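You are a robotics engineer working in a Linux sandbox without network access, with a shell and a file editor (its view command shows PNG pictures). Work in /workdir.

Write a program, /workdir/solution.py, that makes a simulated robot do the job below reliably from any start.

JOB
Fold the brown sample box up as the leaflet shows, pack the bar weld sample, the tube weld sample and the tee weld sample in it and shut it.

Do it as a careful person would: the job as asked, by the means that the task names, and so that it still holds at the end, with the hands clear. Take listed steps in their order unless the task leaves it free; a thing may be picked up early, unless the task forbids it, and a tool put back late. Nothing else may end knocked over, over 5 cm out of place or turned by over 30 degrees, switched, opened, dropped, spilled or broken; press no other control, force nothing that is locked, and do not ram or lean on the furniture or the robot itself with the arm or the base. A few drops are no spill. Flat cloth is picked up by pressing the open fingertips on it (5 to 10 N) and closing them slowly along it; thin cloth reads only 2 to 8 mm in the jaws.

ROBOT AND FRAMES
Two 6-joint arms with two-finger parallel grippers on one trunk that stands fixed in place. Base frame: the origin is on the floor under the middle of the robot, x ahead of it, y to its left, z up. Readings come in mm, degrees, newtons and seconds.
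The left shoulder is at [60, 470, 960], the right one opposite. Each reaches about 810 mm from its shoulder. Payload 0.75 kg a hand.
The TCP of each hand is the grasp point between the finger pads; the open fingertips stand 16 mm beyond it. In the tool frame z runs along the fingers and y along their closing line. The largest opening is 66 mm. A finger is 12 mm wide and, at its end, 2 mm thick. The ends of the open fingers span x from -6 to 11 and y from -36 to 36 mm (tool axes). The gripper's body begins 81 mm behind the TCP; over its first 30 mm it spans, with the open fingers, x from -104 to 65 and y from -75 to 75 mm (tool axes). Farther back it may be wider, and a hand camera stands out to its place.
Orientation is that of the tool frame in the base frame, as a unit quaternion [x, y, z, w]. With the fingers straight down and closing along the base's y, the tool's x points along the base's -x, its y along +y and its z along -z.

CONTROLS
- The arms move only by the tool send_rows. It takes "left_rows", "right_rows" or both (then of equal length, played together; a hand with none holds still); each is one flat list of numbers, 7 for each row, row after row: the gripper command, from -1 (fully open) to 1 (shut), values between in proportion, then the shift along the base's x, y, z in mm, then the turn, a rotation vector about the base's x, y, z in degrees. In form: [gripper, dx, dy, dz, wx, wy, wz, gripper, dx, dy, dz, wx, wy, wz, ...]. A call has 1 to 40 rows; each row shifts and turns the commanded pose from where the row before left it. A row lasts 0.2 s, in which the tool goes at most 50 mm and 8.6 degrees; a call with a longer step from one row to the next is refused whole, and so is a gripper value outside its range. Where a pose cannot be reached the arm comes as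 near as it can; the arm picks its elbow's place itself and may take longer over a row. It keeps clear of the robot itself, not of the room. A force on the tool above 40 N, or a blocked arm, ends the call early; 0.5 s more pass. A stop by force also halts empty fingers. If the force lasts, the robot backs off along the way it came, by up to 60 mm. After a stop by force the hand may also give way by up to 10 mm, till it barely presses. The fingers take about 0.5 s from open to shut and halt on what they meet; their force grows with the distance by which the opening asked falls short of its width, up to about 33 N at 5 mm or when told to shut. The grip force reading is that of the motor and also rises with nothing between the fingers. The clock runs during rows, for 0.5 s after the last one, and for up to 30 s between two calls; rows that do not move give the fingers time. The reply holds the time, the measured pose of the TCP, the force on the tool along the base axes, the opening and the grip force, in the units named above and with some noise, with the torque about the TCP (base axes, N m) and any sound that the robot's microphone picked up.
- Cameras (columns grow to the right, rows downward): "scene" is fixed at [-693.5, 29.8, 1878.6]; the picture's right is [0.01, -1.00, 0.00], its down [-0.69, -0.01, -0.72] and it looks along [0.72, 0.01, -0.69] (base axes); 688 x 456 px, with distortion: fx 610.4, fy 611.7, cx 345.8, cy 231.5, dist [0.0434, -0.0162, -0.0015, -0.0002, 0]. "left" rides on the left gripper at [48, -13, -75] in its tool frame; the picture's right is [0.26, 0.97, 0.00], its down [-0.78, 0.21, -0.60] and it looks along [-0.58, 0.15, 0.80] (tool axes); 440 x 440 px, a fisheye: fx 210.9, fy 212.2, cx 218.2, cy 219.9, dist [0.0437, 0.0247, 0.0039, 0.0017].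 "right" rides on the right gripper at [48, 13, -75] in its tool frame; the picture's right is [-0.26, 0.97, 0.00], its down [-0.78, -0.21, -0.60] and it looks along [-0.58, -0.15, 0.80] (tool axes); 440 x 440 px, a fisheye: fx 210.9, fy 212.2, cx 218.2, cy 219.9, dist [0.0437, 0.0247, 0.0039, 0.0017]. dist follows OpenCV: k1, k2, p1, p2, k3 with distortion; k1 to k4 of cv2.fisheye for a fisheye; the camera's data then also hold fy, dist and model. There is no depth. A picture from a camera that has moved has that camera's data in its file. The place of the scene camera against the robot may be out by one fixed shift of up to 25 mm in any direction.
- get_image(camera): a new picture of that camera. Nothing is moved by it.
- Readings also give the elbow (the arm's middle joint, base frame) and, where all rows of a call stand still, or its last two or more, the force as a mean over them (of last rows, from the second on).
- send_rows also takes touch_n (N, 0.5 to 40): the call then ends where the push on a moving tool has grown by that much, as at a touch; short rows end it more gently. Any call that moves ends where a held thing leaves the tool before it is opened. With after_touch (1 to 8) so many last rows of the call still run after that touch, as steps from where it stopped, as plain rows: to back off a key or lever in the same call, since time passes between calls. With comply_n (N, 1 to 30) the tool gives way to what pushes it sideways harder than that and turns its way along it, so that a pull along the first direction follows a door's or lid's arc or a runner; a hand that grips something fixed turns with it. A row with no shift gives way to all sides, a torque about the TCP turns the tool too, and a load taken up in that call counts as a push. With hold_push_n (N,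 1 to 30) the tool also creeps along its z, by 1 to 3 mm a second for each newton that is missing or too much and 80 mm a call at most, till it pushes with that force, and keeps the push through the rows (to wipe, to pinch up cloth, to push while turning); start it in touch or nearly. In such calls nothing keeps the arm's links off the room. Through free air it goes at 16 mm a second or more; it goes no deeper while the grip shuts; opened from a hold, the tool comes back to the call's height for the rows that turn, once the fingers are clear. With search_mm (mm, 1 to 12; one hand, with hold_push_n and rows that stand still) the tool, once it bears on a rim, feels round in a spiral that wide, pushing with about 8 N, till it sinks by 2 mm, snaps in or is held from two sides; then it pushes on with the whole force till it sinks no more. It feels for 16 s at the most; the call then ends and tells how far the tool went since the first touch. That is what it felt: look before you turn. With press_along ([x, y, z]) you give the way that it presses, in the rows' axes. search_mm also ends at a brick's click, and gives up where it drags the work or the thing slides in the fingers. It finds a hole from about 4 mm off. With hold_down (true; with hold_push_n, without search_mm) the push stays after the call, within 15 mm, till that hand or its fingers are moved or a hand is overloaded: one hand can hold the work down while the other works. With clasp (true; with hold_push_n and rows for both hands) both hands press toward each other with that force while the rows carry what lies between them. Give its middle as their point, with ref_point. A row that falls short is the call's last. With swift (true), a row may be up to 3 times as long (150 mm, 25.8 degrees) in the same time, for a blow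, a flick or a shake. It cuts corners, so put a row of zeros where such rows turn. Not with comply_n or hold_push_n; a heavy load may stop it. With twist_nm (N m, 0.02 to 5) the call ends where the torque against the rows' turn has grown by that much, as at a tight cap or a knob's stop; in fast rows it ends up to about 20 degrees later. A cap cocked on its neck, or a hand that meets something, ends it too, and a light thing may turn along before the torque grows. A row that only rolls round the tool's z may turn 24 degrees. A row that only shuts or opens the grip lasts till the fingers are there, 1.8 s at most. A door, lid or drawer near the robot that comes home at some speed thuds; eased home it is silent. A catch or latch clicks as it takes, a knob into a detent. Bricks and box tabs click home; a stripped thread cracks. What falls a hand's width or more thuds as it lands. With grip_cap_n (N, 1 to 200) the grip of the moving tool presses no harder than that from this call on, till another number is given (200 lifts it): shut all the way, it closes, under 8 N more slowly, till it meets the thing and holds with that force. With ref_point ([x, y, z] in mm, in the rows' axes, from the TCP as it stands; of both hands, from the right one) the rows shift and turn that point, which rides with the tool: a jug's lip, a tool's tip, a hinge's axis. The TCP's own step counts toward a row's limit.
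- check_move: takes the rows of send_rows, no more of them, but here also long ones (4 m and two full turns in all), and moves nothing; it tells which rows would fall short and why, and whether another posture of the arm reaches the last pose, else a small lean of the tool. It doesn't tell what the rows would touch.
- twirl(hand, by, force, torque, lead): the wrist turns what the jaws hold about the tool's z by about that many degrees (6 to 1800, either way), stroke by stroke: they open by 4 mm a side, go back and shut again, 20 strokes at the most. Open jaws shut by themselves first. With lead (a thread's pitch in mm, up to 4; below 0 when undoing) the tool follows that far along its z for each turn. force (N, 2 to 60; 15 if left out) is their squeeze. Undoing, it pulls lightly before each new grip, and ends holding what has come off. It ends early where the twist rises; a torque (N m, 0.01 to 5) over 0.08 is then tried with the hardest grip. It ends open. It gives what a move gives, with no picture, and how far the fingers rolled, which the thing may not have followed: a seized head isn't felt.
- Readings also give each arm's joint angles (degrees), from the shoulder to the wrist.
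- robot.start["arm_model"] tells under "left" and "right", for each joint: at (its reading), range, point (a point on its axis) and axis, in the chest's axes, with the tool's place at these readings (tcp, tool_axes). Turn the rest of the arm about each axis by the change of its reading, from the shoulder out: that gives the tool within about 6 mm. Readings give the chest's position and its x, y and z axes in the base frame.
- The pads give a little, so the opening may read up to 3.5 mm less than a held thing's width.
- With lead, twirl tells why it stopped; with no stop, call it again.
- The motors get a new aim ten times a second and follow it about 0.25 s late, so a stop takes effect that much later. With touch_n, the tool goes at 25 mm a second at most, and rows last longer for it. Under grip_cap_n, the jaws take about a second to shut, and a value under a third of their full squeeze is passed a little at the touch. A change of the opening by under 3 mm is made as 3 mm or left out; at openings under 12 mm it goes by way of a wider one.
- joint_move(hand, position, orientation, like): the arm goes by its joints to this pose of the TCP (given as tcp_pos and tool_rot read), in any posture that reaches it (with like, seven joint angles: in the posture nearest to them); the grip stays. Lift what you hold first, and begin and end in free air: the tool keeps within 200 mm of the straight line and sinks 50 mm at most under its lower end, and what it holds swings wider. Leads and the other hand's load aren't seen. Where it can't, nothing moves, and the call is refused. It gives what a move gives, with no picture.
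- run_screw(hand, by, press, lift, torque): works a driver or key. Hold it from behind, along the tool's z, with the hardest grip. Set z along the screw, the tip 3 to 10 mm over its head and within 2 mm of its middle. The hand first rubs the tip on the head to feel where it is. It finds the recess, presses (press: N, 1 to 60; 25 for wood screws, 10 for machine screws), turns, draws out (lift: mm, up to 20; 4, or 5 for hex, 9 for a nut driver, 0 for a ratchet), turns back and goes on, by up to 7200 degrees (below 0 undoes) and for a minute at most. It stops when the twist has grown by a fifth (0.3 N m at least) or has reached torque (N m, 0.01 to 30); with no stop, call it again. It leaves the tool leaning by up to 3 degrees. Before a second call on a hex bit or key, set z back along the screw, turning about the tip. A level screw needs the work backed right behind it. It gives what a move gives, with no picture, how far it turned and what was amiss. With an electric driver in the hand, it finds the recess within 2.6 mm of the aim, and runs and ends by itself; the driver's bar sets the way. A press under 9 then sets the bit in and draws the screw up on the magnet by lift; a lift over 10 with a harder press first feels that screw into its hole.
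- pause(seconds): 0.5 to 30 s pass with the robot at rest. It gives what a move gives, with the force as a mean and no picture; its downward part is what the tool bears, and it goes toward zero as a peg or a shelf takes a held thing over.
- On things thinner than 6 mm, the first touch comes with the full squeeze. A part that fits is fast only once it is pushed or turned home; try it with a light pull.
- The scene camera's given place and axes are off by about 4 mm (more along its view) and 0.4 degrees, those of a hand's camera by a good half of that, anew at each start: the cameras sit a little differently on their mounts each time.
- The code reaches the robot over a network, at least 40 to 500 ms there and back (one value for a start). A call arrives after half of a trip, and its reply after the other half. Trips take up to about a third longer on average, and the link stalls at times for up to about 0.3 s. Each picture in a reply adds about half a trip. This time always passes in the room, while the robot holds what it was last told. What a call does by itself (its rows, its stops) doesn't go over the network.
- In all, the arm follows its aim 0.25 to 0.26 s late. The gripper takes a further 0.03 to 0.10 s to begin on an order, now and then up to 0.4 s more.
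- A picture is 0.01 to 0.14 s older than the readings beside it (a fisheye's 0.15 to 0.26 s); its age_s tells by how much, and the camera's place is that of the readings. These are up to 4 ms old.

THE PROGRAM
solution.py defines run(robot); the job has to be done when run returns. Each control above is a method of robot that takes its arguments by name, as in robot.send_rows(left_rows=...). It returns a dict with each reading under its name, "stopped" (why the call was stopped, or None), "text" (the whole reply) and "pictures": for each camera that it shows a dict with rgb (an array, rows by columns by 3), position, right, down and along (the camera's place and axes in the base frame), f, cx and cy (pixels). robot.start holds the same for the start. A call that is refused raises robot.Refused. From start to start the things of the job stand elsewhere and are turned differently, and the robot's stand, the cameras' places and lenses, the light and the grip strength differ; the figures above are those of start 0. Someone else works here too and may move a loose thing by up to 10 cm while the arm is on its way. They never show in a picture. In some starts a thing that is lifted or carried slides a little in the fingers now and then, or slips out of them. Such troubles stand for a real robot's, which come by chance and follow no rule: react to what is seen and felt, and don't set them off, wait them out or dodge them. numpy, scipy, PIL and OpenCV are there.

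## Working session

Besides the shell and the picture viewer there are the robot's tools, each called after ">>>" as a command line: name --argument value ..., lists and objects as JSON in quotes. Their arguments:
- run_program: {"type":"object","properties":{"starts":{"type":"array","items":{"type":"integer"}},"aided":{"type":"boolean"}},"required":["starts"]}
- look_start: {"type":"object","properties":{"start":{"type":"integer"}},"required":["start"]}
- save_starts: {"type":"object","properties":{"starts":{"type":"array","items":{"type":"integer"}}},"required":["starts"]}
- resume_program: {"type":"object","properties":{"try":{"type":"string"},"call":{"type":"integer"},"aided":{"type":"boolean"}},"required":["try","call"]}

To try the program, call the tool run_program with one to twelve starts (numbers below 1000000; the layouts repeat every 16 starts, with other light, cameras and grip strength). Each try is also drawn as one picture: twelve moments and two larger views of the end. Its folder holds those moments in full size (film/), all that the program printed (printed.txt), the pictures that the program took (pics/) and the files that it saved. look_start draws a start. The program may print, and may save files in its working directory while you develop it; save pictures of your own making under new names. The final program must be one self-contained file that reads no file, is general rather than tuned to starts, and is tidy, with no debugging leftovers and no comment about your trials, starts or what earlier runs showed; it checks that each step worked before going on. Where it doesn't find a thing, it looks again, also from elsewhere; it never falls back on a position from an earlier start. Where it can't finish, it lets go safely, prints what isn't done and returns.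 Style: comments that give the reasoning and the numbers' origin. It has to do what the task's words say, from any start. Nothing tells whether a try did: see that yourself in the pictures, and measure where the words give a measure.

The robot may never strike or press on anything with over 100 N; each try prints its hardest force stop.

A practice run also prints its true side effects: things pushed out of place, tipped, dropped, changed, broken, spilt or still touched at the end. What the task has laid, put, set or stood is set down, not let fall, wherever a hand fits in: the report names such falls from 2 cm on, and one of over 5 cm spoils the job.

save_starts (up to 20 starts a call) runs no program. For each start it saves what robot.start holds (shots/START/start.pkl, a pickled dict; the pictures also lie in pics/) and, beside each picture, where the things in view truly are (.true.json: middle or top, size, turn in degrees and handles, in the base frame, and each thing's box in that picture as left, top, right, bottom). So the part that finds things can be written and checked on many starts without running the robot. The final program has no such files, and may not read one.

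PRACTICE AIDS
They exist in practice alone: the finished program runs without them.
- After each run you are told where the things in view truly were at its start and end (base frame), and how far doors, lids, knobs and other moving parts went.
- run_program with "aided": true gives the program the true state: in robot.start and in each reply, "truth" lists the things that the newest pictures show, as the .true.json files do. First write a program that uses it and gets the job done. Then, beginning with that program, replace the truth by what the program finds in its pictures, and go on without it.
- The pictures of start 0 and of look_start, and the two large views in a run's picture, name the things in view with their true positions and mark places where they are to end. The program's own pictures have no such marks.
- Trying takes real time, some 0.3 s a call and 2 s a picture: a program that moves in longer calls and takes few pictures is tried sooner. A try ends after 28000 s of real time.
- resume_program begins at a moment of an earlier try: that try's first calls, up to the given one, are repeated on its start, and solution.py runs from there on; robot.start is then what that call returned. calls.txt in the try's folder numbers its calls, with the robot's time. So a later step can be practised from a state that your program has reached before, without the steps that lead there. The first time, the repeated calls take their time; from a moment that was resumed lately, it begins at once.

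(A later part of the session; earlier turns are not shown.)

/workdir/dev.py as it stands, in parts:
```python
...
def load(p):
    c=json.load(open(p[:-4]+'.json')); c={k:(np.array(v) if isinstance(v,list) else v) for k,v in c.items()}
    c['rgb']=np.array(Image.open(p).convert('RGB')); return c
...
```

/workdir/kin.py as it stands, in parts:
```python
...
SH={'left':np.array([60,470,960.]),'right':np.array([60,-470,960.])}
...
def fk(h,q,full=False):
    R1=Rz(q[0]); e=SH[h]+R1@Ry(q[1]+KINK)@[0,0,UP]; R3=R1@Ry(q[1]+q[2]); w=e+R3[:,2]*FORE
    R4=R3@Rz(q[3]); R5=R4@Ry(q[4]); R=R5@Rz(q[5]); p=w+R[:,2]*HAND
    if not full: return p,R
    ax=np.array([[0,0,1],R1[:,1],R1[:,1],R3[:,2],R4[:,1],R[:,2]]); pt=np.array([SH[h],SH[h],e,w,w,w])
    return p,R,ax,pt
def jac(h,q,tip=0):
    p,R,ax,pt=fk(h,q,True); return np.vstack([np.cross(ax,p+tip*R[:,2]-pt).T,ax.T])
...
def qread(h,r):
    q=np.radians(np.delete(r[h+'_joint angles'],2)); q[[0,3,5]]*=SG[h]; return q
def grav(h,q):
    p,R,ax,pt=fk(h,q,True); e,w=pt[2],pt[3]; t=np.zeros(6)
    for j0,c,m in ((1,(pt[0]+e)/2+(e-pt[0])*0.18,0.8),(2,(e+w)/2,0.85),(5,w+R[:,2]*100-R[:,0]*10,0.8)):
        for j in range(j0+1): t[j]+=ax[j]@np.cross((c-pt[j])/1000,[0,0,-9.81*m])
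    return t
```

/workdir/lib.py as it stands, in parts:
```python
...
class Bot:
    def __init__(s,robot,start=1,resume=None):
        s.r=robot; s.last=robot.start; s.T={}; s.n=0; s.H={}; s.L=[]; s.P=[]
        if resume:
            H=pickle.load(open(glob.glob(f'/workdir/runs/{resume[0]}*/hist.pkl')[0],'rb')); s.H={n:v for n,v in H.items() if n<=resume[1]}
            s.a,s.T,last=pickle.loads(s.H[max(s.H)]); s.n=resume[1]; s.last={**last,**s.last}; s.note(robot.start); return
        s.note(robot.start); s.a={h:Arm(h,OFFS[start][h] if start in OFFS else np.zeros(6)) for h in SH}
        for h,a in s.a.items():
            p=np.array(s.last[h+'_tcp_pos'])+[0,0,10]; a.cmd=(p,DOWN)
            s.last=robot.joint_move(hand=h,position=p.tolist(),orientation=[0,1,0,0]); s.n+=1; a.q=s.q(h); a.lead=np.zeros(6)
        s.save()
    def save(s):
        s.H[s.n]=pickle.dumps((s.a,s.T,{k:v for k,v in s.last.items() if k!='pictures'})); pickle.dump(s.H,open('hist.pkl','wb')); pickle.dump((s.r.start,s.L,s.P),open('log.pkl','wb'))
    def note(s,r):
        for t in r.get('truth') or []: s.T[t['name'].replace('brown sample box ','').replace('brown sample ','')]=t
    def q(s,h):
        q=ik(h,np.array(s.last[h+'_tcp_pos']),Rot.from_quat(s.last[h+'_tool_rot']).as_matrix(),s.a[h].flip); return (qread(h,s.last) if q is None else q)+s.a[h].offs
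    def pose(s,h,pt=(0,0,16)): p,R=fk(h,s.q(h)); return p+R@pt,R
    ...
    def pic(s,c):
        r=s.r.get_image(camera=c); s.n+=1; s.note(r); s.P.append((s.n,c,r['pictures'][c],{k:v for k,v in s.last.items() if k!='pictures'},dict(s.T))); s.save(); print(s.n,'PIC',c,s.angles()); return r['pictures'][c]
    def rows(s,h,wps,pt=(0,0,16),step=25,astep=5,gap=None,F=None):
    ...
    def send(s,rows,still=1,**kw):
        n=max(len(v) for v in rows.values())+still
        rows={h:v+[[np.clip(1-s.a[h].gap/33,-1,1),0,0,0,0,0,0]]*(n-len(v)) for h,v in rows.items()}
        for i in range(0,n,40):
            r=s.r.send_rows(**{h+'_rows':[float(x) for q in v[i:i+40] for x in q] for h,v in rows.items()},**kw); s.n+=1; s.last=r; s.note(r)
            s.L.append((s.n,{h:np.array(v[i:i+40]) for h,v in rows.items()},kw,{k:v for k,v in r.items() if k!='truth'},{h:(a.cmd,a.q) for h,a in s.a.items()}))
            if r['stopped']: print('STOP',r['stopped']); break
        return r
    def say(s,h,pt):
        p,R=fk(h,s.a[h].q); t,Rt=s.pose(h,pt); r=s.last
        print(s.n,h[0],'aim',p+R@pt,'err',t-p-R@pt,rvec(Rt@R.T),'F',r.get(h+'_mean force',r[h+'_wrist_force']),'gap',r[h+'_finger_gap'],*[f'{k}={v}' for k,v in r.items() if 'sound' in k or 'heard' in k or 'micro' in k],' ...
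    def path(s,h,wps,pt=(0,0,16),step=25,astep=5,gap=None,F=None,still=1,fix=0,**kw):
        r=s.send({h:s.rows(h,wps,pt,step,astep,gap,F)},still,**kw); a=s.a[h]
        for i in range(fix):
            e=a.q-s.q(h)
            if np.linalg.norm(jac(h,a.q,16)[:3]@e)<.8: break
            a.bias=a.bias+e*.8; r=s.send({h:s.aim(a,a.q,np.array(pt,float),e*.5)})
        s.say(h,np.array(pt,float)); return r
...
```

View /workdir/v/a.png

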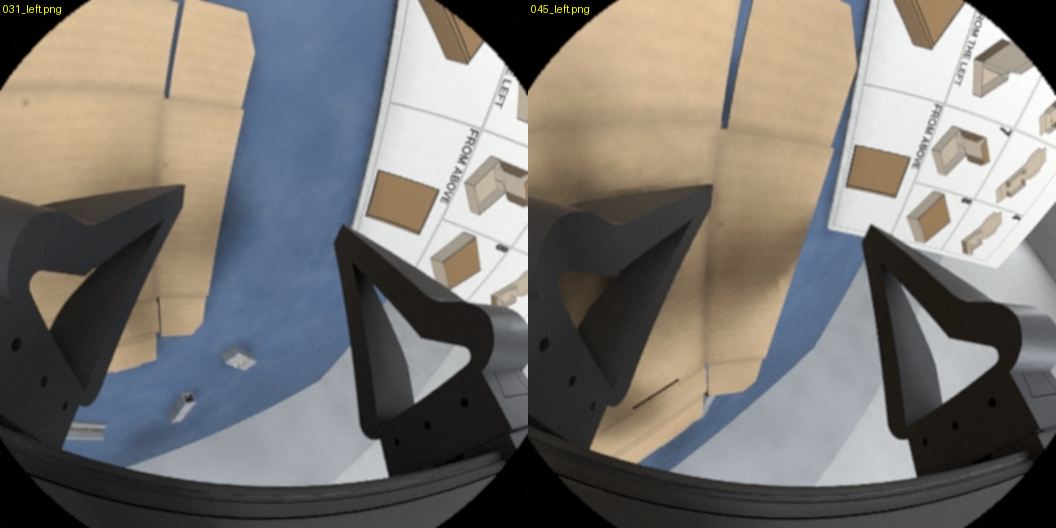

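```bash
cd /workdir
cat > mo.py <<'E'
import numpy as np, pickle, glob
from scipy.spatial.transform import Rotation as Rot
from kin import *
np.set_printoptions(suppress=True,precision=1,linewidth=200)
A=lambda *a: np.array(a,float)
rad=np.radians; deg=np.degrees
cos=lambda a:np.cos(rad(a)); sin=lambda a:np.sin(rad(a))
def unit(v): v=np.asarray(v,float); return v/np.linalg.norm(v)
def frame(z,y):
    z=unit(z); y=np.asarray(y,float); y=unit(y-z*(y@z)); return np.column_stack([np.cross(y,z),y,z])
def rv(ax,a): return Rot.from_rotvec(unit(ax)*a,degrees=True).as_matrix()
def rz(a): return rv([0,0,1],a)
def rvec(R): return Rot.from_matrix(R).as_rotvec(degrees=True)
X,Y,Z=np.eye(3); DOWN=np.diag([-1.,1,-1]); O=np.zeros(3)
_f=open('out.txt','w')
def print(*a): _f.write(' '.join(str(x) for x in a)+'\n'); _f.flush()
D0=rad([.28,0,.15,.22,.05,.3]); D1=rad([0,.09,.06,0,.1,0]); SAG=rad([0,.11,.17,0,.06,0])
KP=A(80,240,220,50,55,20); TIP=A(2,0,16)
OFFS={'left':rad([.65,-.34,.38,-1.53,-.71,-.46]),'right':rad([.97,.02,.1,-2.31,-1.49,-1.93])}
def okq(q): return q is not None and q[1]<rad(69) and abs(q[5])<rad(174) and abs(q[3])<rad(174) and q[4]<rad(124)
class Hand:
    """frames are (tip centre, rotation, gap, force)"""
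    def __init__(s,b,h):
        s.b=b; s.h=h; s.offs=OFFS[h]; s.lead=np.zeros(6); s.bias=np.zeros(6); s.g=66; s.F=O
        s.sync(np.array(b.last[h+'_tcp_pos'])+[0,0,10],DOWN)
    def sync(s,p,R):
        s.b.call('joint_move',hand=s.h,position=p.tolist(),orientation=Rot.from_matrix(R).as_quat().tolist()); s.cmd=(p,R); s.q=s.qm(); s.lead=np.zeros(6)
    def read(s): r=s.b.last; return np.array(r[s.h+'_tcp_pos']),Rot.from_quat(r[s.h+'_tool_rot']).as_matrix()
    def qm(s): q=ik(s.h,*s.read()); return (qread(s.h,s.b.last) if q is None else q)+s.offs
    def pose(s,q=None): p,R=fk(s.h,s.qm() if q is None else q); return p+R@TIP,R
    def aimed(s): return s.pose(s.q)
    @property
    def gap(s): return s.b.last[s.h+'_finger_gap']
    def ik(s,p,R): return ik(s.h,p-R@TIP,R)
    def row(s,q,dq=None):
        h=s.h; g=grav(h,q); s.lead=np.clip(s.lead+(q-s.q if dq is None else dq)/rad(.1),-1,1); s.q=q
        p,R,ax,P=fk(h,q,True); tau=np.cross(ax,(p+R@TIP-P)/1000)@s.F
        p,R=fk(h,q-s.offs-SAG*g+s.lead*(D0+D1*abs(g))+s.bias+tau/KP); d=np.r_[p-s.cmd[0],rvec(R@s.cmd[1].T)]; s.cmd=(p,R)
        n=int(max(1,np.ceil(np.linalg.norm(d[:3])/49),np.ceil(np.linalg.norm(d[3:])/8.5)))
        return [[np.clip(1-s.g/33,-1,1),*(d/n)]]*n
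    def rows(s,frames,step=25,astep=6,n=1):
        out=[]
        for w in frames:
            p0,R0=s.aimed(); g0,F0=s.g,s.F; p,R,g,F=[*w,None,None,None][:4]
            R=R0 if R is None else R; g=g0 if g is None else g; F=O if F is None else F; p=p0 if p is None else p
            v=rvec(R@R0.T); m=int(max(n,np.ceil(np.linalg.norm(p-p0)/step),np.ceil(np.linalg.norm(v)/astep)))
            for t in np.arange(1,m+1)/m:
                q=s.ik(p0+(p-p0)*t,Rot.from_rotvec(v*t,degrees=True).as_matrix()@R0)
                if not okq(q): raise RuntimeError(f'unreachable {s.h} {p0+(p-p0)*t} {None if q is None else deg(q)}')
                s.F=F0+(F-F0)*t; s.g=0 if g==0 else (max(g0,s.gap if g0==0 else 0)*(1-t)+g*t); out+=s.row(q)
        return out
    def send(s,rows,still=0,tag='',**kw):
        rows=rows+[[np.clip(1-s.g/33,-1,1),0,0,0,0,0,0]]*still
        for i in range(0,len(rows),40):
            r=s.b.call('send_rows',**{s.h+'_rows':[float(x) for q in rows[i:i+40] for x in q]},**kw)
            if 'out of reach' in r['text']: print('SHORT',[l for l in r['text'].split('\n') if 'out of reach' in l])
            if r['stopped']: print('STOP',r['stopped'][:70]); s.cmd=s.read(); s.q=s.qm(); s.F=O; break
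        (p,R),(t,Rt)=s.aimed(),s.pose(); Rb=s.b.box()[1]
        if tag is not None: print(s.b.n,s.h[0],tag,'err',(t-p)@Rb,f'{np.linalg.norm(rvec(Rt@R.T)):.0f}d F',np.round(np.array(r[s.h+'_wrist_force'])@Rb).astype(int),'gap',s.gap,*[l for l in r['text'].split('\n') if 'click' in l or 'heard' in l or 'sound' in l],'|',s.b.angles())
        s.b.save(); return not r['stopped']
    def play(s,frames,step=25,astep=6,n=1,still=0,tag='',**kw): return s.send(s.rows(frames,step,astep,n),still,tag,**kw)
    def fix(s,tol=.8,tag=None):
        for i in range(2):
            e=s.q-s.qm()
            if np.linalg.norm(jac(s.h,s.q,16)[:3]@e)<tol: break
            s.bias=s.bias+e*.8; s.send(s.row(s.q,e*.5),1,tag)
    def fly(s,p,R,g=None,height=870,tag=None):
        """up, across by the joints, and down"""
        p0,R0=s.aimed(); out=s.rows([(A(*p0[:2],max(p0[2],height)),R0)],40); s.F=O
        if g is not None: s.g=g
        q0=s.q; q1=s.ik(A(*p[:2],max(p[2],height)),R)
        if not okq(q1): raise RuntimeError(f'unreachable fly {s.h} {p} {None if q1 is None else deg(q1)}')
        L=[fk(s.h,q0+(q1-q0)*t) for t in np.linspace(0,1,11)]
        n=int(np.ceil(10*max(max(np.linalg.norm(u[0]-v[0])/45,np.linalg.norm(rvec(u[1]@v[1].T))/7.8) for u,v in zip(L,L[1:]))))
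        for t in np.arange(1,n+1)/n: out+=s.row(q0+(q1-q0)*t)
        return s.send(out+s.rows([(p,R)],35),0,tag,grip_cap_n=200)
    def turn(s,frames):
        """the half turn of the hand about its axis (+1 or -1) that keeps all frames in reach with least spin"""
        best=None
        for sg in (1,-1):
            Q=[s.ik(p,R*[sg,sg,1]) for p,R in frames]
            if all(okq(q) for q in Q) and all(abs(a[5]-b[5])<2.5 for a,b in zip(Q,Q[1:])):
                c=max(abs(q[5]) for q in Q)
                if best is None or c<best[0]: best=(c,sg)
        if best is None: raise RuntimeError(f'no reach {s.h} {[(p,None if s.ik(p,R) is None else deg(s.ik(p,R))) for p,R in frames]}')
        return best[1]
class Bot:
    def __init__(s,robot):
        s.r=robot; s.last=robot.start; s.T={}; s.n=0; s.H={}; s.note(robot.start); s.L=Hand(s,'left'); s.R=Hand(s,'right'); s.save()
    def __getstate__(s): return {k:(v if k!='last' else {a:b for a,b in v.items() if a!='pictures'}) for k,v in s.__dict__.items() if k not in ('r','H')}
    @staticmethod
    def resume(robot,run,n):
        H=pickle.load(open(glob.glob(f'/workdir/runs/{run}*/hist.pkl')[0],'rb')); H={k:v for k,v in H.items() if k<=n}
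        s=pickle.loads(H[max(H)]); s.r=robot; s.H=H; s.n=n; s.last={**s.last,**robot.start}; s.note(robot.start); return s
    def save(s): s.H[s.n]=pickle.dumps(s); pickle.dump(s.H,open('hist.pkl','wb'))
    def call(s,f,**kw):
        r=getattr(s.r,f)(**kw); s.n+=1; s.note(r)
        if f!='get_image': s.last=r
        return r
    def note(s,r):
        for t in r.get('truth') or []: s.T[t['name'].replace('brown sample box ','').replace('brown sample ','')]=t
    def angles(s):
        ab=lambda n:''.join(w[0] for w in n.split()) if ' ' in n else n
        b=s.T['box']; v={ab(n):round(t['now']) for n,t in s.T.items() if 'now' in t}; old=getattr(s,'shown',{}); s.shown=v
        return f"{int(b['centre'][0])},{int(b['centre'][1])},{b['yaw']:.0f}"+(f" t{b['tilt']} z{b['centre'][2]}" if b['tilt'] or b['centre'][2]>743 else '')+' '+' '.join(f'{k}={a}' for k,a in v.items() if a!=old.get(k,0))
    def box(s):
        b=s.T['box']; R=rz(b['yaw']); o=A(*b['centre'][:2],740); return (lambda *p:o+R@A(*p)),R
    def pic(s,c): r=s.call('get_image',camera=c); s.save(); print(s.n,'PIC',c,s.angles())
    def wait(s,t): s.call('pause',seconds=t); s.save()
E
cat > ops.py <<'E'
from mo import *
def drag(b,h,src,dst):
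    R=frame(-Z,np.cross(Z,src-SH[h.h])); h.fly(src+Z*20,R,66); h.play([(src+Z*3,R),(src,R,None,-Z*8)],10,tag=None)
    h.play([(dst,R,None,-Z*8+unit(dst-src)*3)],15,tag='drag'); p,_=h.pose(); h.play([(A(*p[:2],src[2]+2),R),(A(*p[:2],src[2]+40),R)],tag=None)
def fold(b,h,P,n,L,top=57,hold=6,S=14,N=15,first=50,face=True):
    """P on the crease (table level), n outward"""
    ax=np.cross(n,Z); R0=frame(-Z,n); sg=h.turn([(P,rv(ax,l)@R0) for l in (-3,25,top)]); R0=R0*[sg,sg,1]
    def at(a,l,g,cmd,F=0): R=rv(ax,l)@R0; return a+R[:,1]*sg*g/2+Z*2*max(0,sin(l)),R,cmd,-Z*F
    def tipA(): p,R=h.pose(); a=p-R[:,1]*sg*h.gap/2; return A(a[0],a[1],P[2]+3)
    def roll(l0,l1,F=N,tag='roll'):
        a=tipA(); g=h.gap; return h.play([at(a,l,g,0,F) for l in np.linspace(l0,l1,int(np.ceil(abs(l1-l0)/5.5))+1)[1:]],tag=f'{tag} {l1}')
    W=min(66,L+13); a=P-n*7+Z*3
    h.fly(*at(a+Z*4,-3.2,W,W)[:3]); h.fix(); h.play([at(a,-3.2,W,W,N)],n=3,tag='land')
    for k in range(5):
        a=tipA(); h.play([at(a,-3.2,W-10,0,N)],n=4,tag='close',grip_cap_n=S); g=h.gap
        l=-3.2
        for l1 in (22,first):
            ok=roll(l,l1); l=l1
            if not ok or h.gap<L-15: break
        if k and h.gap<L-9:
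            if not face: break
            roll(l,0,N*.7,'back'); l=0
            if h.gap>6: roll(0,20); l=20
            if h.gap<6: break
        a=tipA(); g=h.gap; m=int(np.ceil((l+3)/7))+1
        h.play([at(a,l+(-3.2-l)*t,g+(W-g)*min(1,t*1.5),g+(W-g)*min(1,t*1.5),6) for t in np.arange(1,m+1)/m],tag='open',grip_cap_n=200)
    if face:
        h.play([(None,None,0,h.F)],tag=None,grip_cap_n=25); roll(l,top,8); b.wait(hold); print('held',b.angles()); roll(top,0,3,'back')
    else: b.wait(hold); roll(l,10,8,'back')
def carry(b,h,x,y,yaw):
    B,R=b.box(); p,Rt=h.pose(); o=B(0,0,0); d=yaw-b.T['box']['yaw']; m=int(max(abs(d)/6,np.hypot(x-o[0],y-o[1])/25,1))+1
    h.play([(o+(A(x,y,740)-o)*t+rz(d*t)@(p-o)+Z*2*(t<1),rz(d*t)@Rt) for t in np.arange(1,m+1)/m],tag='carry')
def leave(b,h,g=14,up=60):
    p,R=h.aimed(); h.play([(p+Z*3,R),(p+Z*3,R,g),(p+Z*3,R,g),(p+Z*up,R,g)],tag='leave',grip_cap_n=200)
def hold(b,h,p,z,y,N=18):
    R=frame(z,y); sg=h.turn([(p,R)]); R=R*[sg,sg,1]; h.fly(p+Z*8,R,0); h.fix(2); h.play([(p,R,0,-Z*N)],n=3,tag='hold')
def ear(b,h,sx,sy,side,top=148,hold=4,r=36,depth=22):
    B,Rb=b.box(); up=Rb@A(sx*cos(side),0,sin(side)); d=Rb@Y*sy; H=B(sx*91.5,sy*78.3,1.5)+up*(47-depth); ax=up*sx*sy
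    R0=frame(-up,np.cross(up,d)); at=lambda a,R0:(H+rv(ax,a)@d*r,rv(ax,a)@R0)
    sg=h.turn([at(a,R0) for a in (0,50,100,top)]); R0=R0*[sg,sg,1]; p,R=at(0,R0)
    h.fly(p+up*35,R,26); h.play([(p,R)],15,tag=None); h.play([(p,R,0)],n=3,tag='grip',grip_cap_n=25)
    h.play([at(a,R0) for a in np.linspace(0,top,20)[1:]],astep=9,tag='ear'); b.wait(hold); print('held',b.angles())
    h.play([at(a,R0) for a in np.linspace(top,95,8)[1:]],astep=9,tag=None); leave(b,h,14,45)
def park(b,h):
    sg=1 if h.h=='left' else -1; h.fly(A(360,sg*440,1000),DOWN,66)
E
cat > exp.py <<'E'
from ops import *
def run(robot):
    b=Bot(robot); L=b.L; b.pic('left'); b.pic('scene'); B,R=b.box()
    drag(b,L,B(0,50,3),B(0,50,3)+[30,40,0]); b.pic('left'); B,R=b.box()
    fold(b,L,B(91.5,45,0),R@X,48.5); carry(b,L,420,110,0); leave(b,L); b.pic('left'); B,R=b.box()
    fold(b,L,B(-91.5,45,0),-R@X,48.5); carry(b,L,400,80,0); leave(b,L); b.pic('left'); b.pic('scene')
E
cat > solution.py <<'E'
import sys,traceback; sys.path.insert(0,'/workdir')
def run(robot):
    import mo
    try:
        import exp; exp.run(robot)
    except Exception: mo.print(traceback.format_exc()[-700:])
E
cat > o <<'E'
#!/bin/bash
d=$(ls -dt /workdir/runs/$1*/ | head -1); cat $d/out.txt | sed -e 's/\[ */[/g; s/  */ /g; s/\. /.0 /g'
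E
```

```text
(no output)
```

>>> run_program --starts '[1]' --aided true

```text
start 1: the program ran to its end; ended at 34 s after 22 calls; force stops 0; side effects: wj box right side is still touched; picture: runs/018_start1/film.png
truly, at the start (base frame, mm): brown sample box middle [388.0, 59.0, 741.0], turned 1.0 degrees; bar weld sample middle [589.0, -182.0, 748.0], turned -49.0 degrees; brown sample box inside top [388.0, 60.0, 743.0], turned 1.0 degrees; tube weld sample middle [497.0, -300.0, 750.0], turned -108.0 degrees; tee weld sample middle [334.0, -276.0, 750.0], turned -48.0 degrees; brown sample box left side middle [272.0, 57.0, 741.0], turned to 0.0 degrees (shut 90.0, open 0.0); brown sample box left front ear middle [274.0, -51.0, 741.0], turned to -0.0 degrees (shut 90.0, open 0.0); brown sample box front wall middle [390.0, -47.0, 741.0], turned to -0.0 degrees (shut 90.0, open 0.0); brown sample box wall top middle [390.0, -75.0, 741.0], turned to -0.0 degrees (shut 90.0, open 0.0); brown sample box inner wall middle [390.0, -101.0, 741.0], turned to 0.0 degrees (shut 90.0, open 0.0); brown sample box left back ear middle [271.0, 162.0, 741.0], turned to 0.0 degrees (shut 90.0, open 0.0); brown sample box back wall middle [386.0, 164.0, 741.0], turned to -0.0 degrees (shut 90.0, open 0.0); brown sample box right side middle [504.0, 60.0, 741.0], turned to 0.0 degrees (shut 90.0, open 0.0); brown sample box right front ear middle [505.0, -47.0, 741.0], turned to -0.0 degrees (shut 90.0, open 0.0); brown sample box left lid wing middle [279.0, 266.0, 741.0], turned to 0.0 degrees (shut 90.0, open 0.0); brown sample box right back ear middle [502.0, 166.0, 741.0], turned to 0.0 degrees (shut 90.0, open 0.0)
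truly, at the end (base frame, mm): brown sample box middle [412.0, 89.0, 741.0], turned 2.0 degrees; bar weld sample middle [589.0, -182.0, 748.0], turned -49.0 degrees; brown sample box inside top [412.0, 90.0, 743.0], turned 2.0 degrees; tube weld sample middle [497.0, -300.0, 750.0], turned -108.0 degrees; tee weld sample middle [334.0, -276.0, 750.0], turned -48.0 degrees; brown sample box right side middle [522.0, 93.0, 757.0], turned to 40.9 degrees (shut 90.0, open 0.0); brown sample box right back ear middle [518.0, 198.0, 757.0], turned to 0.3 degrees (shut 90.0, open 0.0); brown sample box back wall middle [408.0, 194.0, 741.0], turned to 0.1 degrees (shut 90.0, open 0.0); brown sample box right front ear middle [526.0, -15.0, 757.0], turned to 0.2 degrees (shut 90.0, open 0.0); brown sample box right lid wing middle [510.0, 302.0, 742.0], turned to 0.0 degrees (shut 90.0, open 0.0); brown sample box front wall middle [416.0, -17.0, 742.0], turned to 0.1 degrees (shut 90.0, open 0.0); brown sample box lid middle [405.0, 295.0, 742.0], turned to -0.1 degrees (shut 90.0, open 0.0); brown sample box wall top middle [417.0, -44.0, 742.0], turned to -0.0 degrees (shut 90.0, open 0.0); leaflet middle [735.0, 221.0, 873.0], turned -70.0 degrees; brown sample box inner wall middle [418.0, -71.0, 742.0], turned to 0.0 degrees (shut 90.0, open 0.0); brown sample box left side middle [297.0, 84.0, 742.0], turned to 0.2 degrees (shut 90.0, open 0.0)
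truly, parts that move: brown sample box left side turns from 90 (shut) to 0 (open) degrees: 0 at the start, 0 to 0.2 on the way, 0.2 at the end; brown sample box left front ear turns from 90 (shut) to 0 (open) degrees: -0 at the start, -0 to -0 on the way, -0 at the end; brown sample box front wall turns from 90 (shut) to 0 (open) degrees: -0 at the start, -0 to 0.3 on the way, 0.1 at the end; brown sample box wall top turns from 90 (shut) to 0 (open) degrees: -0 at the start, -0 to -0 on the way, -0 at the end; brown sample box inner wall turns from 90 (shut) to 0 (open) degrees: 0 at the start, 0 to 0 on the way, 0 at the end; brown sample box left back ear turns from 90 (shut) to 0 (open) degrees: 0 at the start, 0 to 0.2 on the way, 0.2 at the end; brown sample box back wall turns from 90 (shut) to 0 (open) degrees: -0 at the start, -0 to 0.2 on the way, 0.1 at the end; brown sample box right side turns from 90 (shut) to 0 (open) degrees: 0 at the start, 0 to 67.9 on the way, 40.9 at the end
```

```bash
cd /workdir; ./o
```

```text
3 PIC left 388,59,1 
4 PIC scene 388,59,1 
7 l drag err [-0.3 -1.2 0.8] 0d F [4 -9 6] gap 66.1 | 414,89,1 
9 PIC left 414,90,1 
13 l land err [-0.1 1.1 1.4] 0d F [7 -5 20] gap 61.3 | 414,90,1 
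14 l close err [2.5 1.3 1.2] 0d F [15 -9 9] gap 50.7 | 411,91,2 
15 l roll 22 err [-1.5 2.1 -0.4] 1d F [10 -8 8] gap 44.8 | 408,92,2 rs=24
STOP stopped in row 6 (left hand): the held thing left the tool; the comman
16 l roll 50 err [0.0 0.0 0.] 0d F [0 0 0] gap 0.0 | 412,94,2 rs=17
17 l open err [-0.6 -3.0 2.8] 1d F [-16 12 4] gap 61.6 | 407,93,2 rs=16
18 l close err [0.5 0.5 3.9] 1d F [-2 4 8] gap 37.0 | 410,92,2 rs=15
19 l roll 22 err [-2.0 0.2 6.0 ] 1d F [7 -5 6] gap 35.0 | 410,92,2 rs=40
20 l roll 50 err [0.9 -3.1 8.6] 2d F [-2 2 20] gap 34.7 | 417,88,3 rs=68
21 l back 0 err [5.9 -0.2 8.3] 2d F [-8 7 8] gap 27.7 | 412,89,2 rs=23
22 l roll 20 err [-3.0 -0.3 11.6] 1d F [4 -3 13] gap 27.4 | 412,89,2 rs=41
^^^^^^^^^^^^^^^^^^^^^^^^^^^^^^^^^^^^^^^^^^^^^^^^^^^^^^^^^^^^^^^^^^^^^^^^^^^^^^^^^^^^^^
 File "/workdir/mo.py", line 61, in play
 def play(s,frames,step=25,astep=6,n=1,still=0,tag='',**kw): return s.send(s.rows(frames,step,astep,n),still,tag,**kw)
 ~~~~~~^^^^^^^^^^^^^^^^^^^^^
 File "/workdir/mo.py", line 49, in rows
 if not okq(q): raise RuntimeError(f'unreachable {s.h} {p0+(p-p0)*t} {None if q is None else deg(q)}')
 ^^^^^^^^^^^^^^^^^^^^^^^^^^^^^^^^^^^^^^^^^^^^^^^^^^^^^^^^^^^^^^^^^^^^^^^^^^^^^^^^^^^^^^
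RuntimeError: unreachable left [548.7 135.3 741.3] [-33.9 73.9 21.6 -1.8 87.1 55.2]
```

```bash
cd /workdir; python - <<'E'
s=open('ops.py').read()
a=s.index('def fold'); e=s.index('def carry')
s=s[:a]+'''def grasp(b,h,P,n,L,t0,top=57,hold=6,face=True,first=50):
    """P on the crease (table level), n outward; returns True when the panel is held by its faces"""
    ax=np.cross(n,Z); R0=frame(-Z,n); sg=h.turn([(P,rv(ax,l)@R0) for l in (-3,25,top)]); R0=R0*[sg,sg,1]
    S,N=(15,18) if t0<6 else (12,15)
    def at(d,l,g,cmd,F=0,up=0): R=rv(ax,l)@R0; return P-n*d+R[:,1]*sg*g/2+Z*(3+up+2*max(0,sin(l))),R,cmd,-Z*F
    def roll(l0,l1,F=N,tag='roll',g1=None):
        g=h.gap+2; g1=g if g1 is None else g1; m=int(np.ceil(abs(l1-l0)/5.5))
        return h.play([at(2,l0+(l1-l0)*t,g+(g1-g)*t,0,F) for t in np.arange(1,m+1)/m],tag=f'{tag} {l1}')
    g=L*cos(t0)+4; W=min(66,g+10); l=-3.2
    h.fly(*at(7,l,W,W,0,4)[:3],height=740+30+L*sin(t0)); h.fix(); h.play([at(7,l,W,W,N)],n=3,tag='land')
    h.play([at(4,l,g,0,N)],n=4,tag='close',grip_cap_n=S)
    l1=28 if t0<6 else first if t0<40 else 25
    ok=roll(l,l1); l=l1
    if ok and face and t0>22:
        if h.gap>6: roll(l,0,N*.7,'back',3); l=0
        if h.gap<12:
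            h.play([(None,None,0,h.F)],tag=None,grip_cap_n=22); roll(l,top,8); b.wait(hold); print('held',b.angles()); roll(top,0,3,'back'); return True
    if ok and not face and t0>6: b.wait(hold); print('held',b.angles())
    if ok and l>15: roll(l,15,6,'back'); l=15
    g=h.gap; W=min(66,L+10); h.play([at(4,l,(g+W)/2,(g+W)/2,0,3),at(7,l,W,W,0,8),at(7,l,W,W,0,14),at(7,-3,W,W,0,75)],tag='open',grip_cap_n=200)
    return False
def fold(b,h,name,P,n,L,**kw):
    for k in range(6):
        B,R=b.box(); t0=b.T[name]['now']
        if grasp(b,h,B(*P,0),R@n,L,t0,**kw): return
        b.pic(h.h)
    raise RuntimeError('fold failed')
'''+s[e:]
open('ops.py','w').write(s)
E
cat > exp.py <<'E'
from ops import *
def run(robot):
    b=Bot(robot); L=b.L; b.pic('left'); b.pic('scene'); B,R=b.box()
    drag(b,L,B(0,50,3),B(0,50,3)+[10,50,0]); b.pic('left'); B,R=b.box()
    fold(b,L,'right side',(91.5,45),X,48.5); carry(b,L,400,140,0); leave(b,L); b.pic('left'); b.pic('scene')
    fold(b,L,'left side',(-91.5,45),-X,48.5); carry(b,L,380,100,0); leave(b,L); b.pic('left'); b.pic('scene')
    B,R=b.box(); hold(b,b.R,B(0,-160,3),[.3,.35,-1],[1,-1,0]); 
    ear(b,L,1,1,b.T['right side']['now']); b.pic('left')
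    ear(b,L,-1,1,b.T['left side']['now']); b.pic('left'); b.pic('scene')
E
```

```text
(no output)
```

>>> run_program --starts '[1]' --aided true

```text
start 1: the program ran to its end; ended at 188 s after 114 calls; force stops 1, the hardest at 47 N; side effects: wj box inner is still touched; picture: runs/019_start1/film.png
truly, at the start (base frame, mm): brown sample box middle [388.0, 59.0, 741.0], turned 1.0 degrees; bar weld sample middle [589.0, -182.0, 748.0], turned -49.0 degrees; brown sample box inside top [388.0, 60.0, 743.0], turned 1.0 degrees; tube weld sample middle [497.0, -300.0, 750.0], turned -108.0 degrees; tee weld sample middle [334.0, -276.0, 750.0], turned -48.0 degrees; brown sample box left side middle [272.0, 57.0, 741.0], turned to 0.0 degrees (shut 90.0, open 0.0); brown sample box left front ear middle [274.0, -51.0, 741.0], turned to -0.0 degrees (shut 90.0, open 0.0); brown sample box front wall middle [390.0, -47.0, 741.0], turned to -0.0 degrees (shut 90.0, open 0.0); brown sample box wall top middle [390.0, -75.0, 741.0], turned to -0.0 degrees (shut 90.0, open 0.0); brown sample box inner wall middle [390.0, -101.0, 741.0], turned to 0.0 degrees (shut 90.0, open 0.0); brown sample box left back ear middle [271.0, 162.0, 741.0], turned to 0.0 degrees (shut 90.0, open 0.0); brown sample box back wall middle [386.0, 164.0, 741.0], turned to -0.0 degrees (shut 90.0, open 0.0); brown sample box right side middle [504.0, 60.0, 741.0], turned to 0.0 degrees (shut 90.0, open 0.0); brown sample box right front ear middle [505.0, -47.0, 741.0], turned to -0.0 degrees (shut 90.0, open 0.0); brown sample box left lid wing middle [279.0, 266.0, 741.0], turned to 0.0 degrees (shut 90.0, open 0.0); brown sample box right back ear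 middle [502.0, 166.0, 741.0], turned to 0.0 degrees (shut 90.0, open 0.0)
truly, at the end (base frame, mm): brown sample box middle [382.0, 102.0, 742.0], turned 2.0 degrees; bar weld sample middle [589.0, -182.0, 748.0], turned -49.0 degrees; brown sample box inside top [382.0, 104.0, 744.0], turned 2.0 degrees; tee weld sample middle [334.0, -276.0, 750.0], turned -48.0 degrees; brown sample box inner wall middle [388.0, -58.0, 741.0], turned to 0.7 degrees (shut 90.0, open 0.0); brown sample box wall top middle [387.0, -31.0, 741.0], turned to 0.6 degrees (shut 90.0, open 0.0); brown sample box left back ear middle [309.0, 180.0, 771.0], turned to 86.2 degrees (shut 90.0, open 0.0); brown sample box front wall middle [386.0, -3.0, 742.0], turned to -1.7 degrees (shut 90.0, open 0.0); brown sample box left front ear middle [289.0, -8.0, 766.0], turned to 0.1 degrees (shut 90.0, open 0.0); brown sample box left side middle [285.0, 99.0, 766.0], turned to 76.9 degrees (shut 90.0, open 0.0); brown sample box back wall middle [378.0, 208.0, 742.0], turned to 0.4 degrees (shut 90.0, open 0.0); brown sample box right front ear middle [484.0, -1.0, 766.0], turned to -0.2 degrees (shut 90.0, open 0.0); brown sample box right back ear middle [452.0, 187.0, 772.0], turned to 83.2 degrees (shut 90.0, open 0.0); brown sample box left lid wing middle [269.0, 308.0, 742.0], turned to 0.2 degrees (shut 90.0, open 0.0); brown sample box lid middle [375.0, 309.0, 742.0], turned to 0.0 degrees (shut 90.0, open 0.0); brown sample box right side middle [481.0, 106.0, 765.0], turned to 73.6 degrees (shut 90.0, open 0.0)
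truly, parts that move: brown sample box left side turns from 90 (shut) to 0 (open) degrees: 0 at the start, 0 to 132.7 on the way, 76.9 at the end; brown sample box left front ear turns from 90 (shut) to 0 (open) degrees: -0 at the start, -0 to 0.5 on the way, 0.1 at the end; brown sample box front wall turns from 90 (shut) to 0 (open) degrees: -0 at the start, -2.7 to 0.5 on the way, -1.7 at the end; brown sample box wall top turns from 90 (shut) to 0 (open) degrees: -0 at the start, -0.4 to 0.7 on the way, 0.6 at the end; brown sample box inner wall turns from 90 (shut) to 0 (open) degrees: 0 at the start, 0 to 1.4 on the way, 0.7 at the end; brown sample box left back ear turns from 90 (shut) to 0 (open) degrees: 0 at the start, -1.4 to 149.2 on the way, 86.2 at the end; brown sample box back wall turns from 90 (shut) to 0 (open) degrees: -0 at the start, -0.3 to 1.1 on the way, 0.4 at the end; brown sample box right side turns from 90 (shut) to 0 (open) degrees: 0 at the start, 0 to 134.1 on the way, 73.6 at the end
```

```bash
cd /workdir; ./o
```

```text
3 PIC left 388,59,1 
4 PIC scene 388,59,1 
7 l drag err [-1.0 -1.8 0.8] 0d F [5 -10 6] gap 66.1 | 395,99,0 
9 PIC left 395,100,0 
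13 l land err [0.0 0.5 1.1] 0d F [2 -2 24] gap 62.2 | 395,100,0 
14 l close err [2.3 0.5 0.9] 0d F [11 -7 12] gap 54.6 | 397,99,0 
15 l roll 28 err [-11.4 1.8 -8.6] 2d F [0 -3 8] gap 18.2 | 397,100,1 
16 l back 15 err [-2.9 1.9 -2.2] 0d F [-10 7 10] gap 0.0 | 399,101,0 
17 l open err [-0.2 -0.4 -2.2] 0d F [-14 10 1] gap 58.5 | 385,101,0 
18 PIC left 385,101,0 
22 l land err [-0.7 -0.2 1.4] 0d F [0 0 25] gap 61.3 | 385,101,0 
23 l close err [3.1 -0.0 1.0 ] 0d F [11 -8 11] gap 53.2 | 388,101,0 
24 l roll 28 err [-0.7 1.8 -1.7] 1d F [8 -8 9] gap 44.8 | 384,101,1 rs=30
25 l back 15 err [-1.5 1.8 -2.5] 1d F [-8 7 8] gap 16.2 | 388,102,1 rs=7
26 l open err [1.1 0.1 0.5] 0d F [-14 10 1] gap 58.8 | 370,104,0 
27 PIC left 370,104,0 
31 l land err [0.8 -0.2 1.5] 0d F [-8 7 22] gap 60.8 | 370,104,0 
32 l close err [3.0 -0.2 1.2] 1d F [-1 2 10] gap 53.2 | 372,104,0 rs=8
33 l roll 50 err [1.2 -0.5 -3.5] 2d F [0 0 21] gap 44.5 | 370,104,0 rs=58
34 l back 15 err [6.0 -0.6 2.2] 1d F [-4 4 10] gap 40.6 | 369,104,0 rs=24
35 l open err [1.9 -0.1 -2.4] 0d F [-13 8 1] gap 58.0 | 367,104,0 rs=22
36 PIC left 367,104,0 
40 l land err [-1.9 -0.5 1.1] 0d F [-4 1 24] gap 57.1 | 367,104,0 
41 l close err [0.8 -0.2 1.3] 1d F [2 0 9] gap 48.2 | 369,104,0 rs=23
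42 l roll 50 err [-1.8 1.5 -3.8] 2d F [1 -1 19] gap 38.9 | 366,105,1 rs=76
43 l back 15 err [3.1 1.3 4.4] 1d F [-6 6 13] gap 34.2 | 366,105,1 rs=46
44 l open err [0.4 1.5 -1.8] 0d F [-11 9 2] gap 58.5 | 361,105,1 rs=37
45 PIC left 361,105,1 
49 l land err [1.3 3.9 0.9] 0d F [-3 1 19] gap 53.2 | 362,105,1 
50 l close err [-0.7 3.8 0.9] 0d F [5 -4 10] gap 38.9 | 364,105,1 rs=43
51 l roll 50 err [-6.7 4.4 -11.5] 2d F [1 -3 9] gap 11.2 | 361,107,1 rs=120
52 l back 0 err [1.8 4.2 2.3] 0d F [-7 6 14] gap 2.2 | 360,107,1 rs=89
STOP stopped in row 11 (left hand): the force on the tool passed its limit 
54 l roll 57 err [0.0 0.0 0.] 0d F [-1 3 1] gap 2.5 | 360,106,1 t3 z746.0 ls=3 lbe=1 bw=1 rs=134 rbe=-1
held 361,106,1 t3 z746.0 
56 l back 0 err [2.8 1.2 6.6] 1d F [-10 8 3] gap 2.2 | 363,105,2 t1 z743.0 ls=1 bw=0 rs=89
57 l carry err [4.1 1.9 10.6] 2d F [-11 8 2] gap 2.2 | 405,140,1 t4 z750.0 rs=88
58 l leave err [5.5 0.9 10.4] 1d F [0 -1 -6] gap 14.0 | 403,139,1 rs=79
59 PIC left 403,139,1 
60 PIC scene 403,139,1 
64 l land err [0.4 2.0 1.4] 0d F [-1 0 24] gap 62.2 | 403,139,1 
65 l close err [-1.2 2.0 0.8] 1d F [-7 6 23] gap 51.0 | 400,139,0 
66 l roll 28 err [0.0 1.6 -1.2] 0d F [-9 8 24] gap 45.1 | 400,138,0 ls=32
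67 l back 15 err [0.7 -1.2 2.4] 1d F [1 0 1] gap 31.1 | 412,138,1 ls=13 rs=78
68 l open err [3.6 -1.6 -0.7] 1d F [5 -7 -4] gap 58.5 | 412,138,1 
69 PIC left 412,138,1 
73 l land err [-2.2 -0.0 0.9] 1d F [-6 7 21] gap 61.6 | 412,138,1 
74 l close err [0.6 -0.2 0.7] 0d F [-4 5 18] gap 48.7 | 410,137,1 
75 l roll 50 err [1.5 -0.7 -2.2] 1d F [-11 9 21] gap 42.6 | 411,137,1 ls=66
76 l back 15 err [0.1 -3.4 3.2] 1d F [4 -4 4] gap 37.5 | 415,135,2 ls=34
77 l open err [1.8 -3.8 1.4] 1d F [6 -7 -3] gap 58.5 | 415,135,2 ls=31
78 PIC left 415,135,2 
82 l land err [-2.2 0.7 1.0 ] 0d F [0 0 25] gap 55.4 | 415,135,2 
83 l close err [-4.9 1.1 0.4] 0d F [-6 6 26] gap 49.8 | 412,135,2 
84 l roll 50 err [3.2 0.4 -5.5] 2d F [-8 8 22] gap 36.1 | 412,135,2 ls=83
85 l back 0 err [-0.8 -2.3 0.9] 1d F [4 -6 4] gap 2.5 | 413,133,1 ls=87
87 l roll 57 err [8.4 -8.0 8.3] 3d F [-15 8 29] gap 3.1 | 421,130,3 t3 z746.0 ls=133 lbe=-1 bw=1
held 424,129,3 t2 z745.0 ls=132
89 l back 0 err [3.3 -1.2 2.2] 1d F [6 -5 2] gap 2.2 | 415,135,2 ls=90 bw=0
90 l carry err [0.3 1.0 0.3] 1d F [-4 7 7] gap 2.2 | 381,102,0 ls=89
91 l leave err [-0.1 -1.5 -3.3] 1d F [0 1 -6] gap 14.0 | 385,101,1 ls=77
92 PIC left 385,101,1 
93 PIC scene 385,101,1 
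97 r hold err [-3.5 -2.0 1.8] 1d F [-4 -4 28] gap 0.0 | 385,101,1 
100 l grip err [-1.3 -0.7 -8.0 ] 1d F [1 0 2] gap 1.7 | 384,102,1 rbe=0 rlw=1
101 l ear err [0.1 3.9 -5.9] 2d F [-15 15 5] gap 2.2 | 384,102,1 rs=72 rbe=143
held 384,102,1 rs=71 rbe=144
104 l leave err [2.7 1.2 -7.3] 1d F [1 0 -4] gap 13.7 | 384,102,1 rs=74 rbe=83
105 PIC left 384,102,1 
108 l grip err [0.6 1.4 -0.2] 0d F [-2 4 4] gap 1.7 | 384,102,2 ls=76 lbe=0
109 l ear err [2.1 -4.4 0.6] 2d F [-1 2 2] gap 2.0 | 383,102,2 t1 z742.0 ls=77 fw=-3 wt=1 iw=1 lbe=149 bw=1
held 383,102,2 t1 z742.0 
112 l leave err [0.8 -0.4 -3.2] 2d F [0 0 -6] gap 13.7 | 382,102,2 fw=-2 lbe=86 bw=0
113 PIC left 382,102,2 
114 PIC scene 382,102,2 
```

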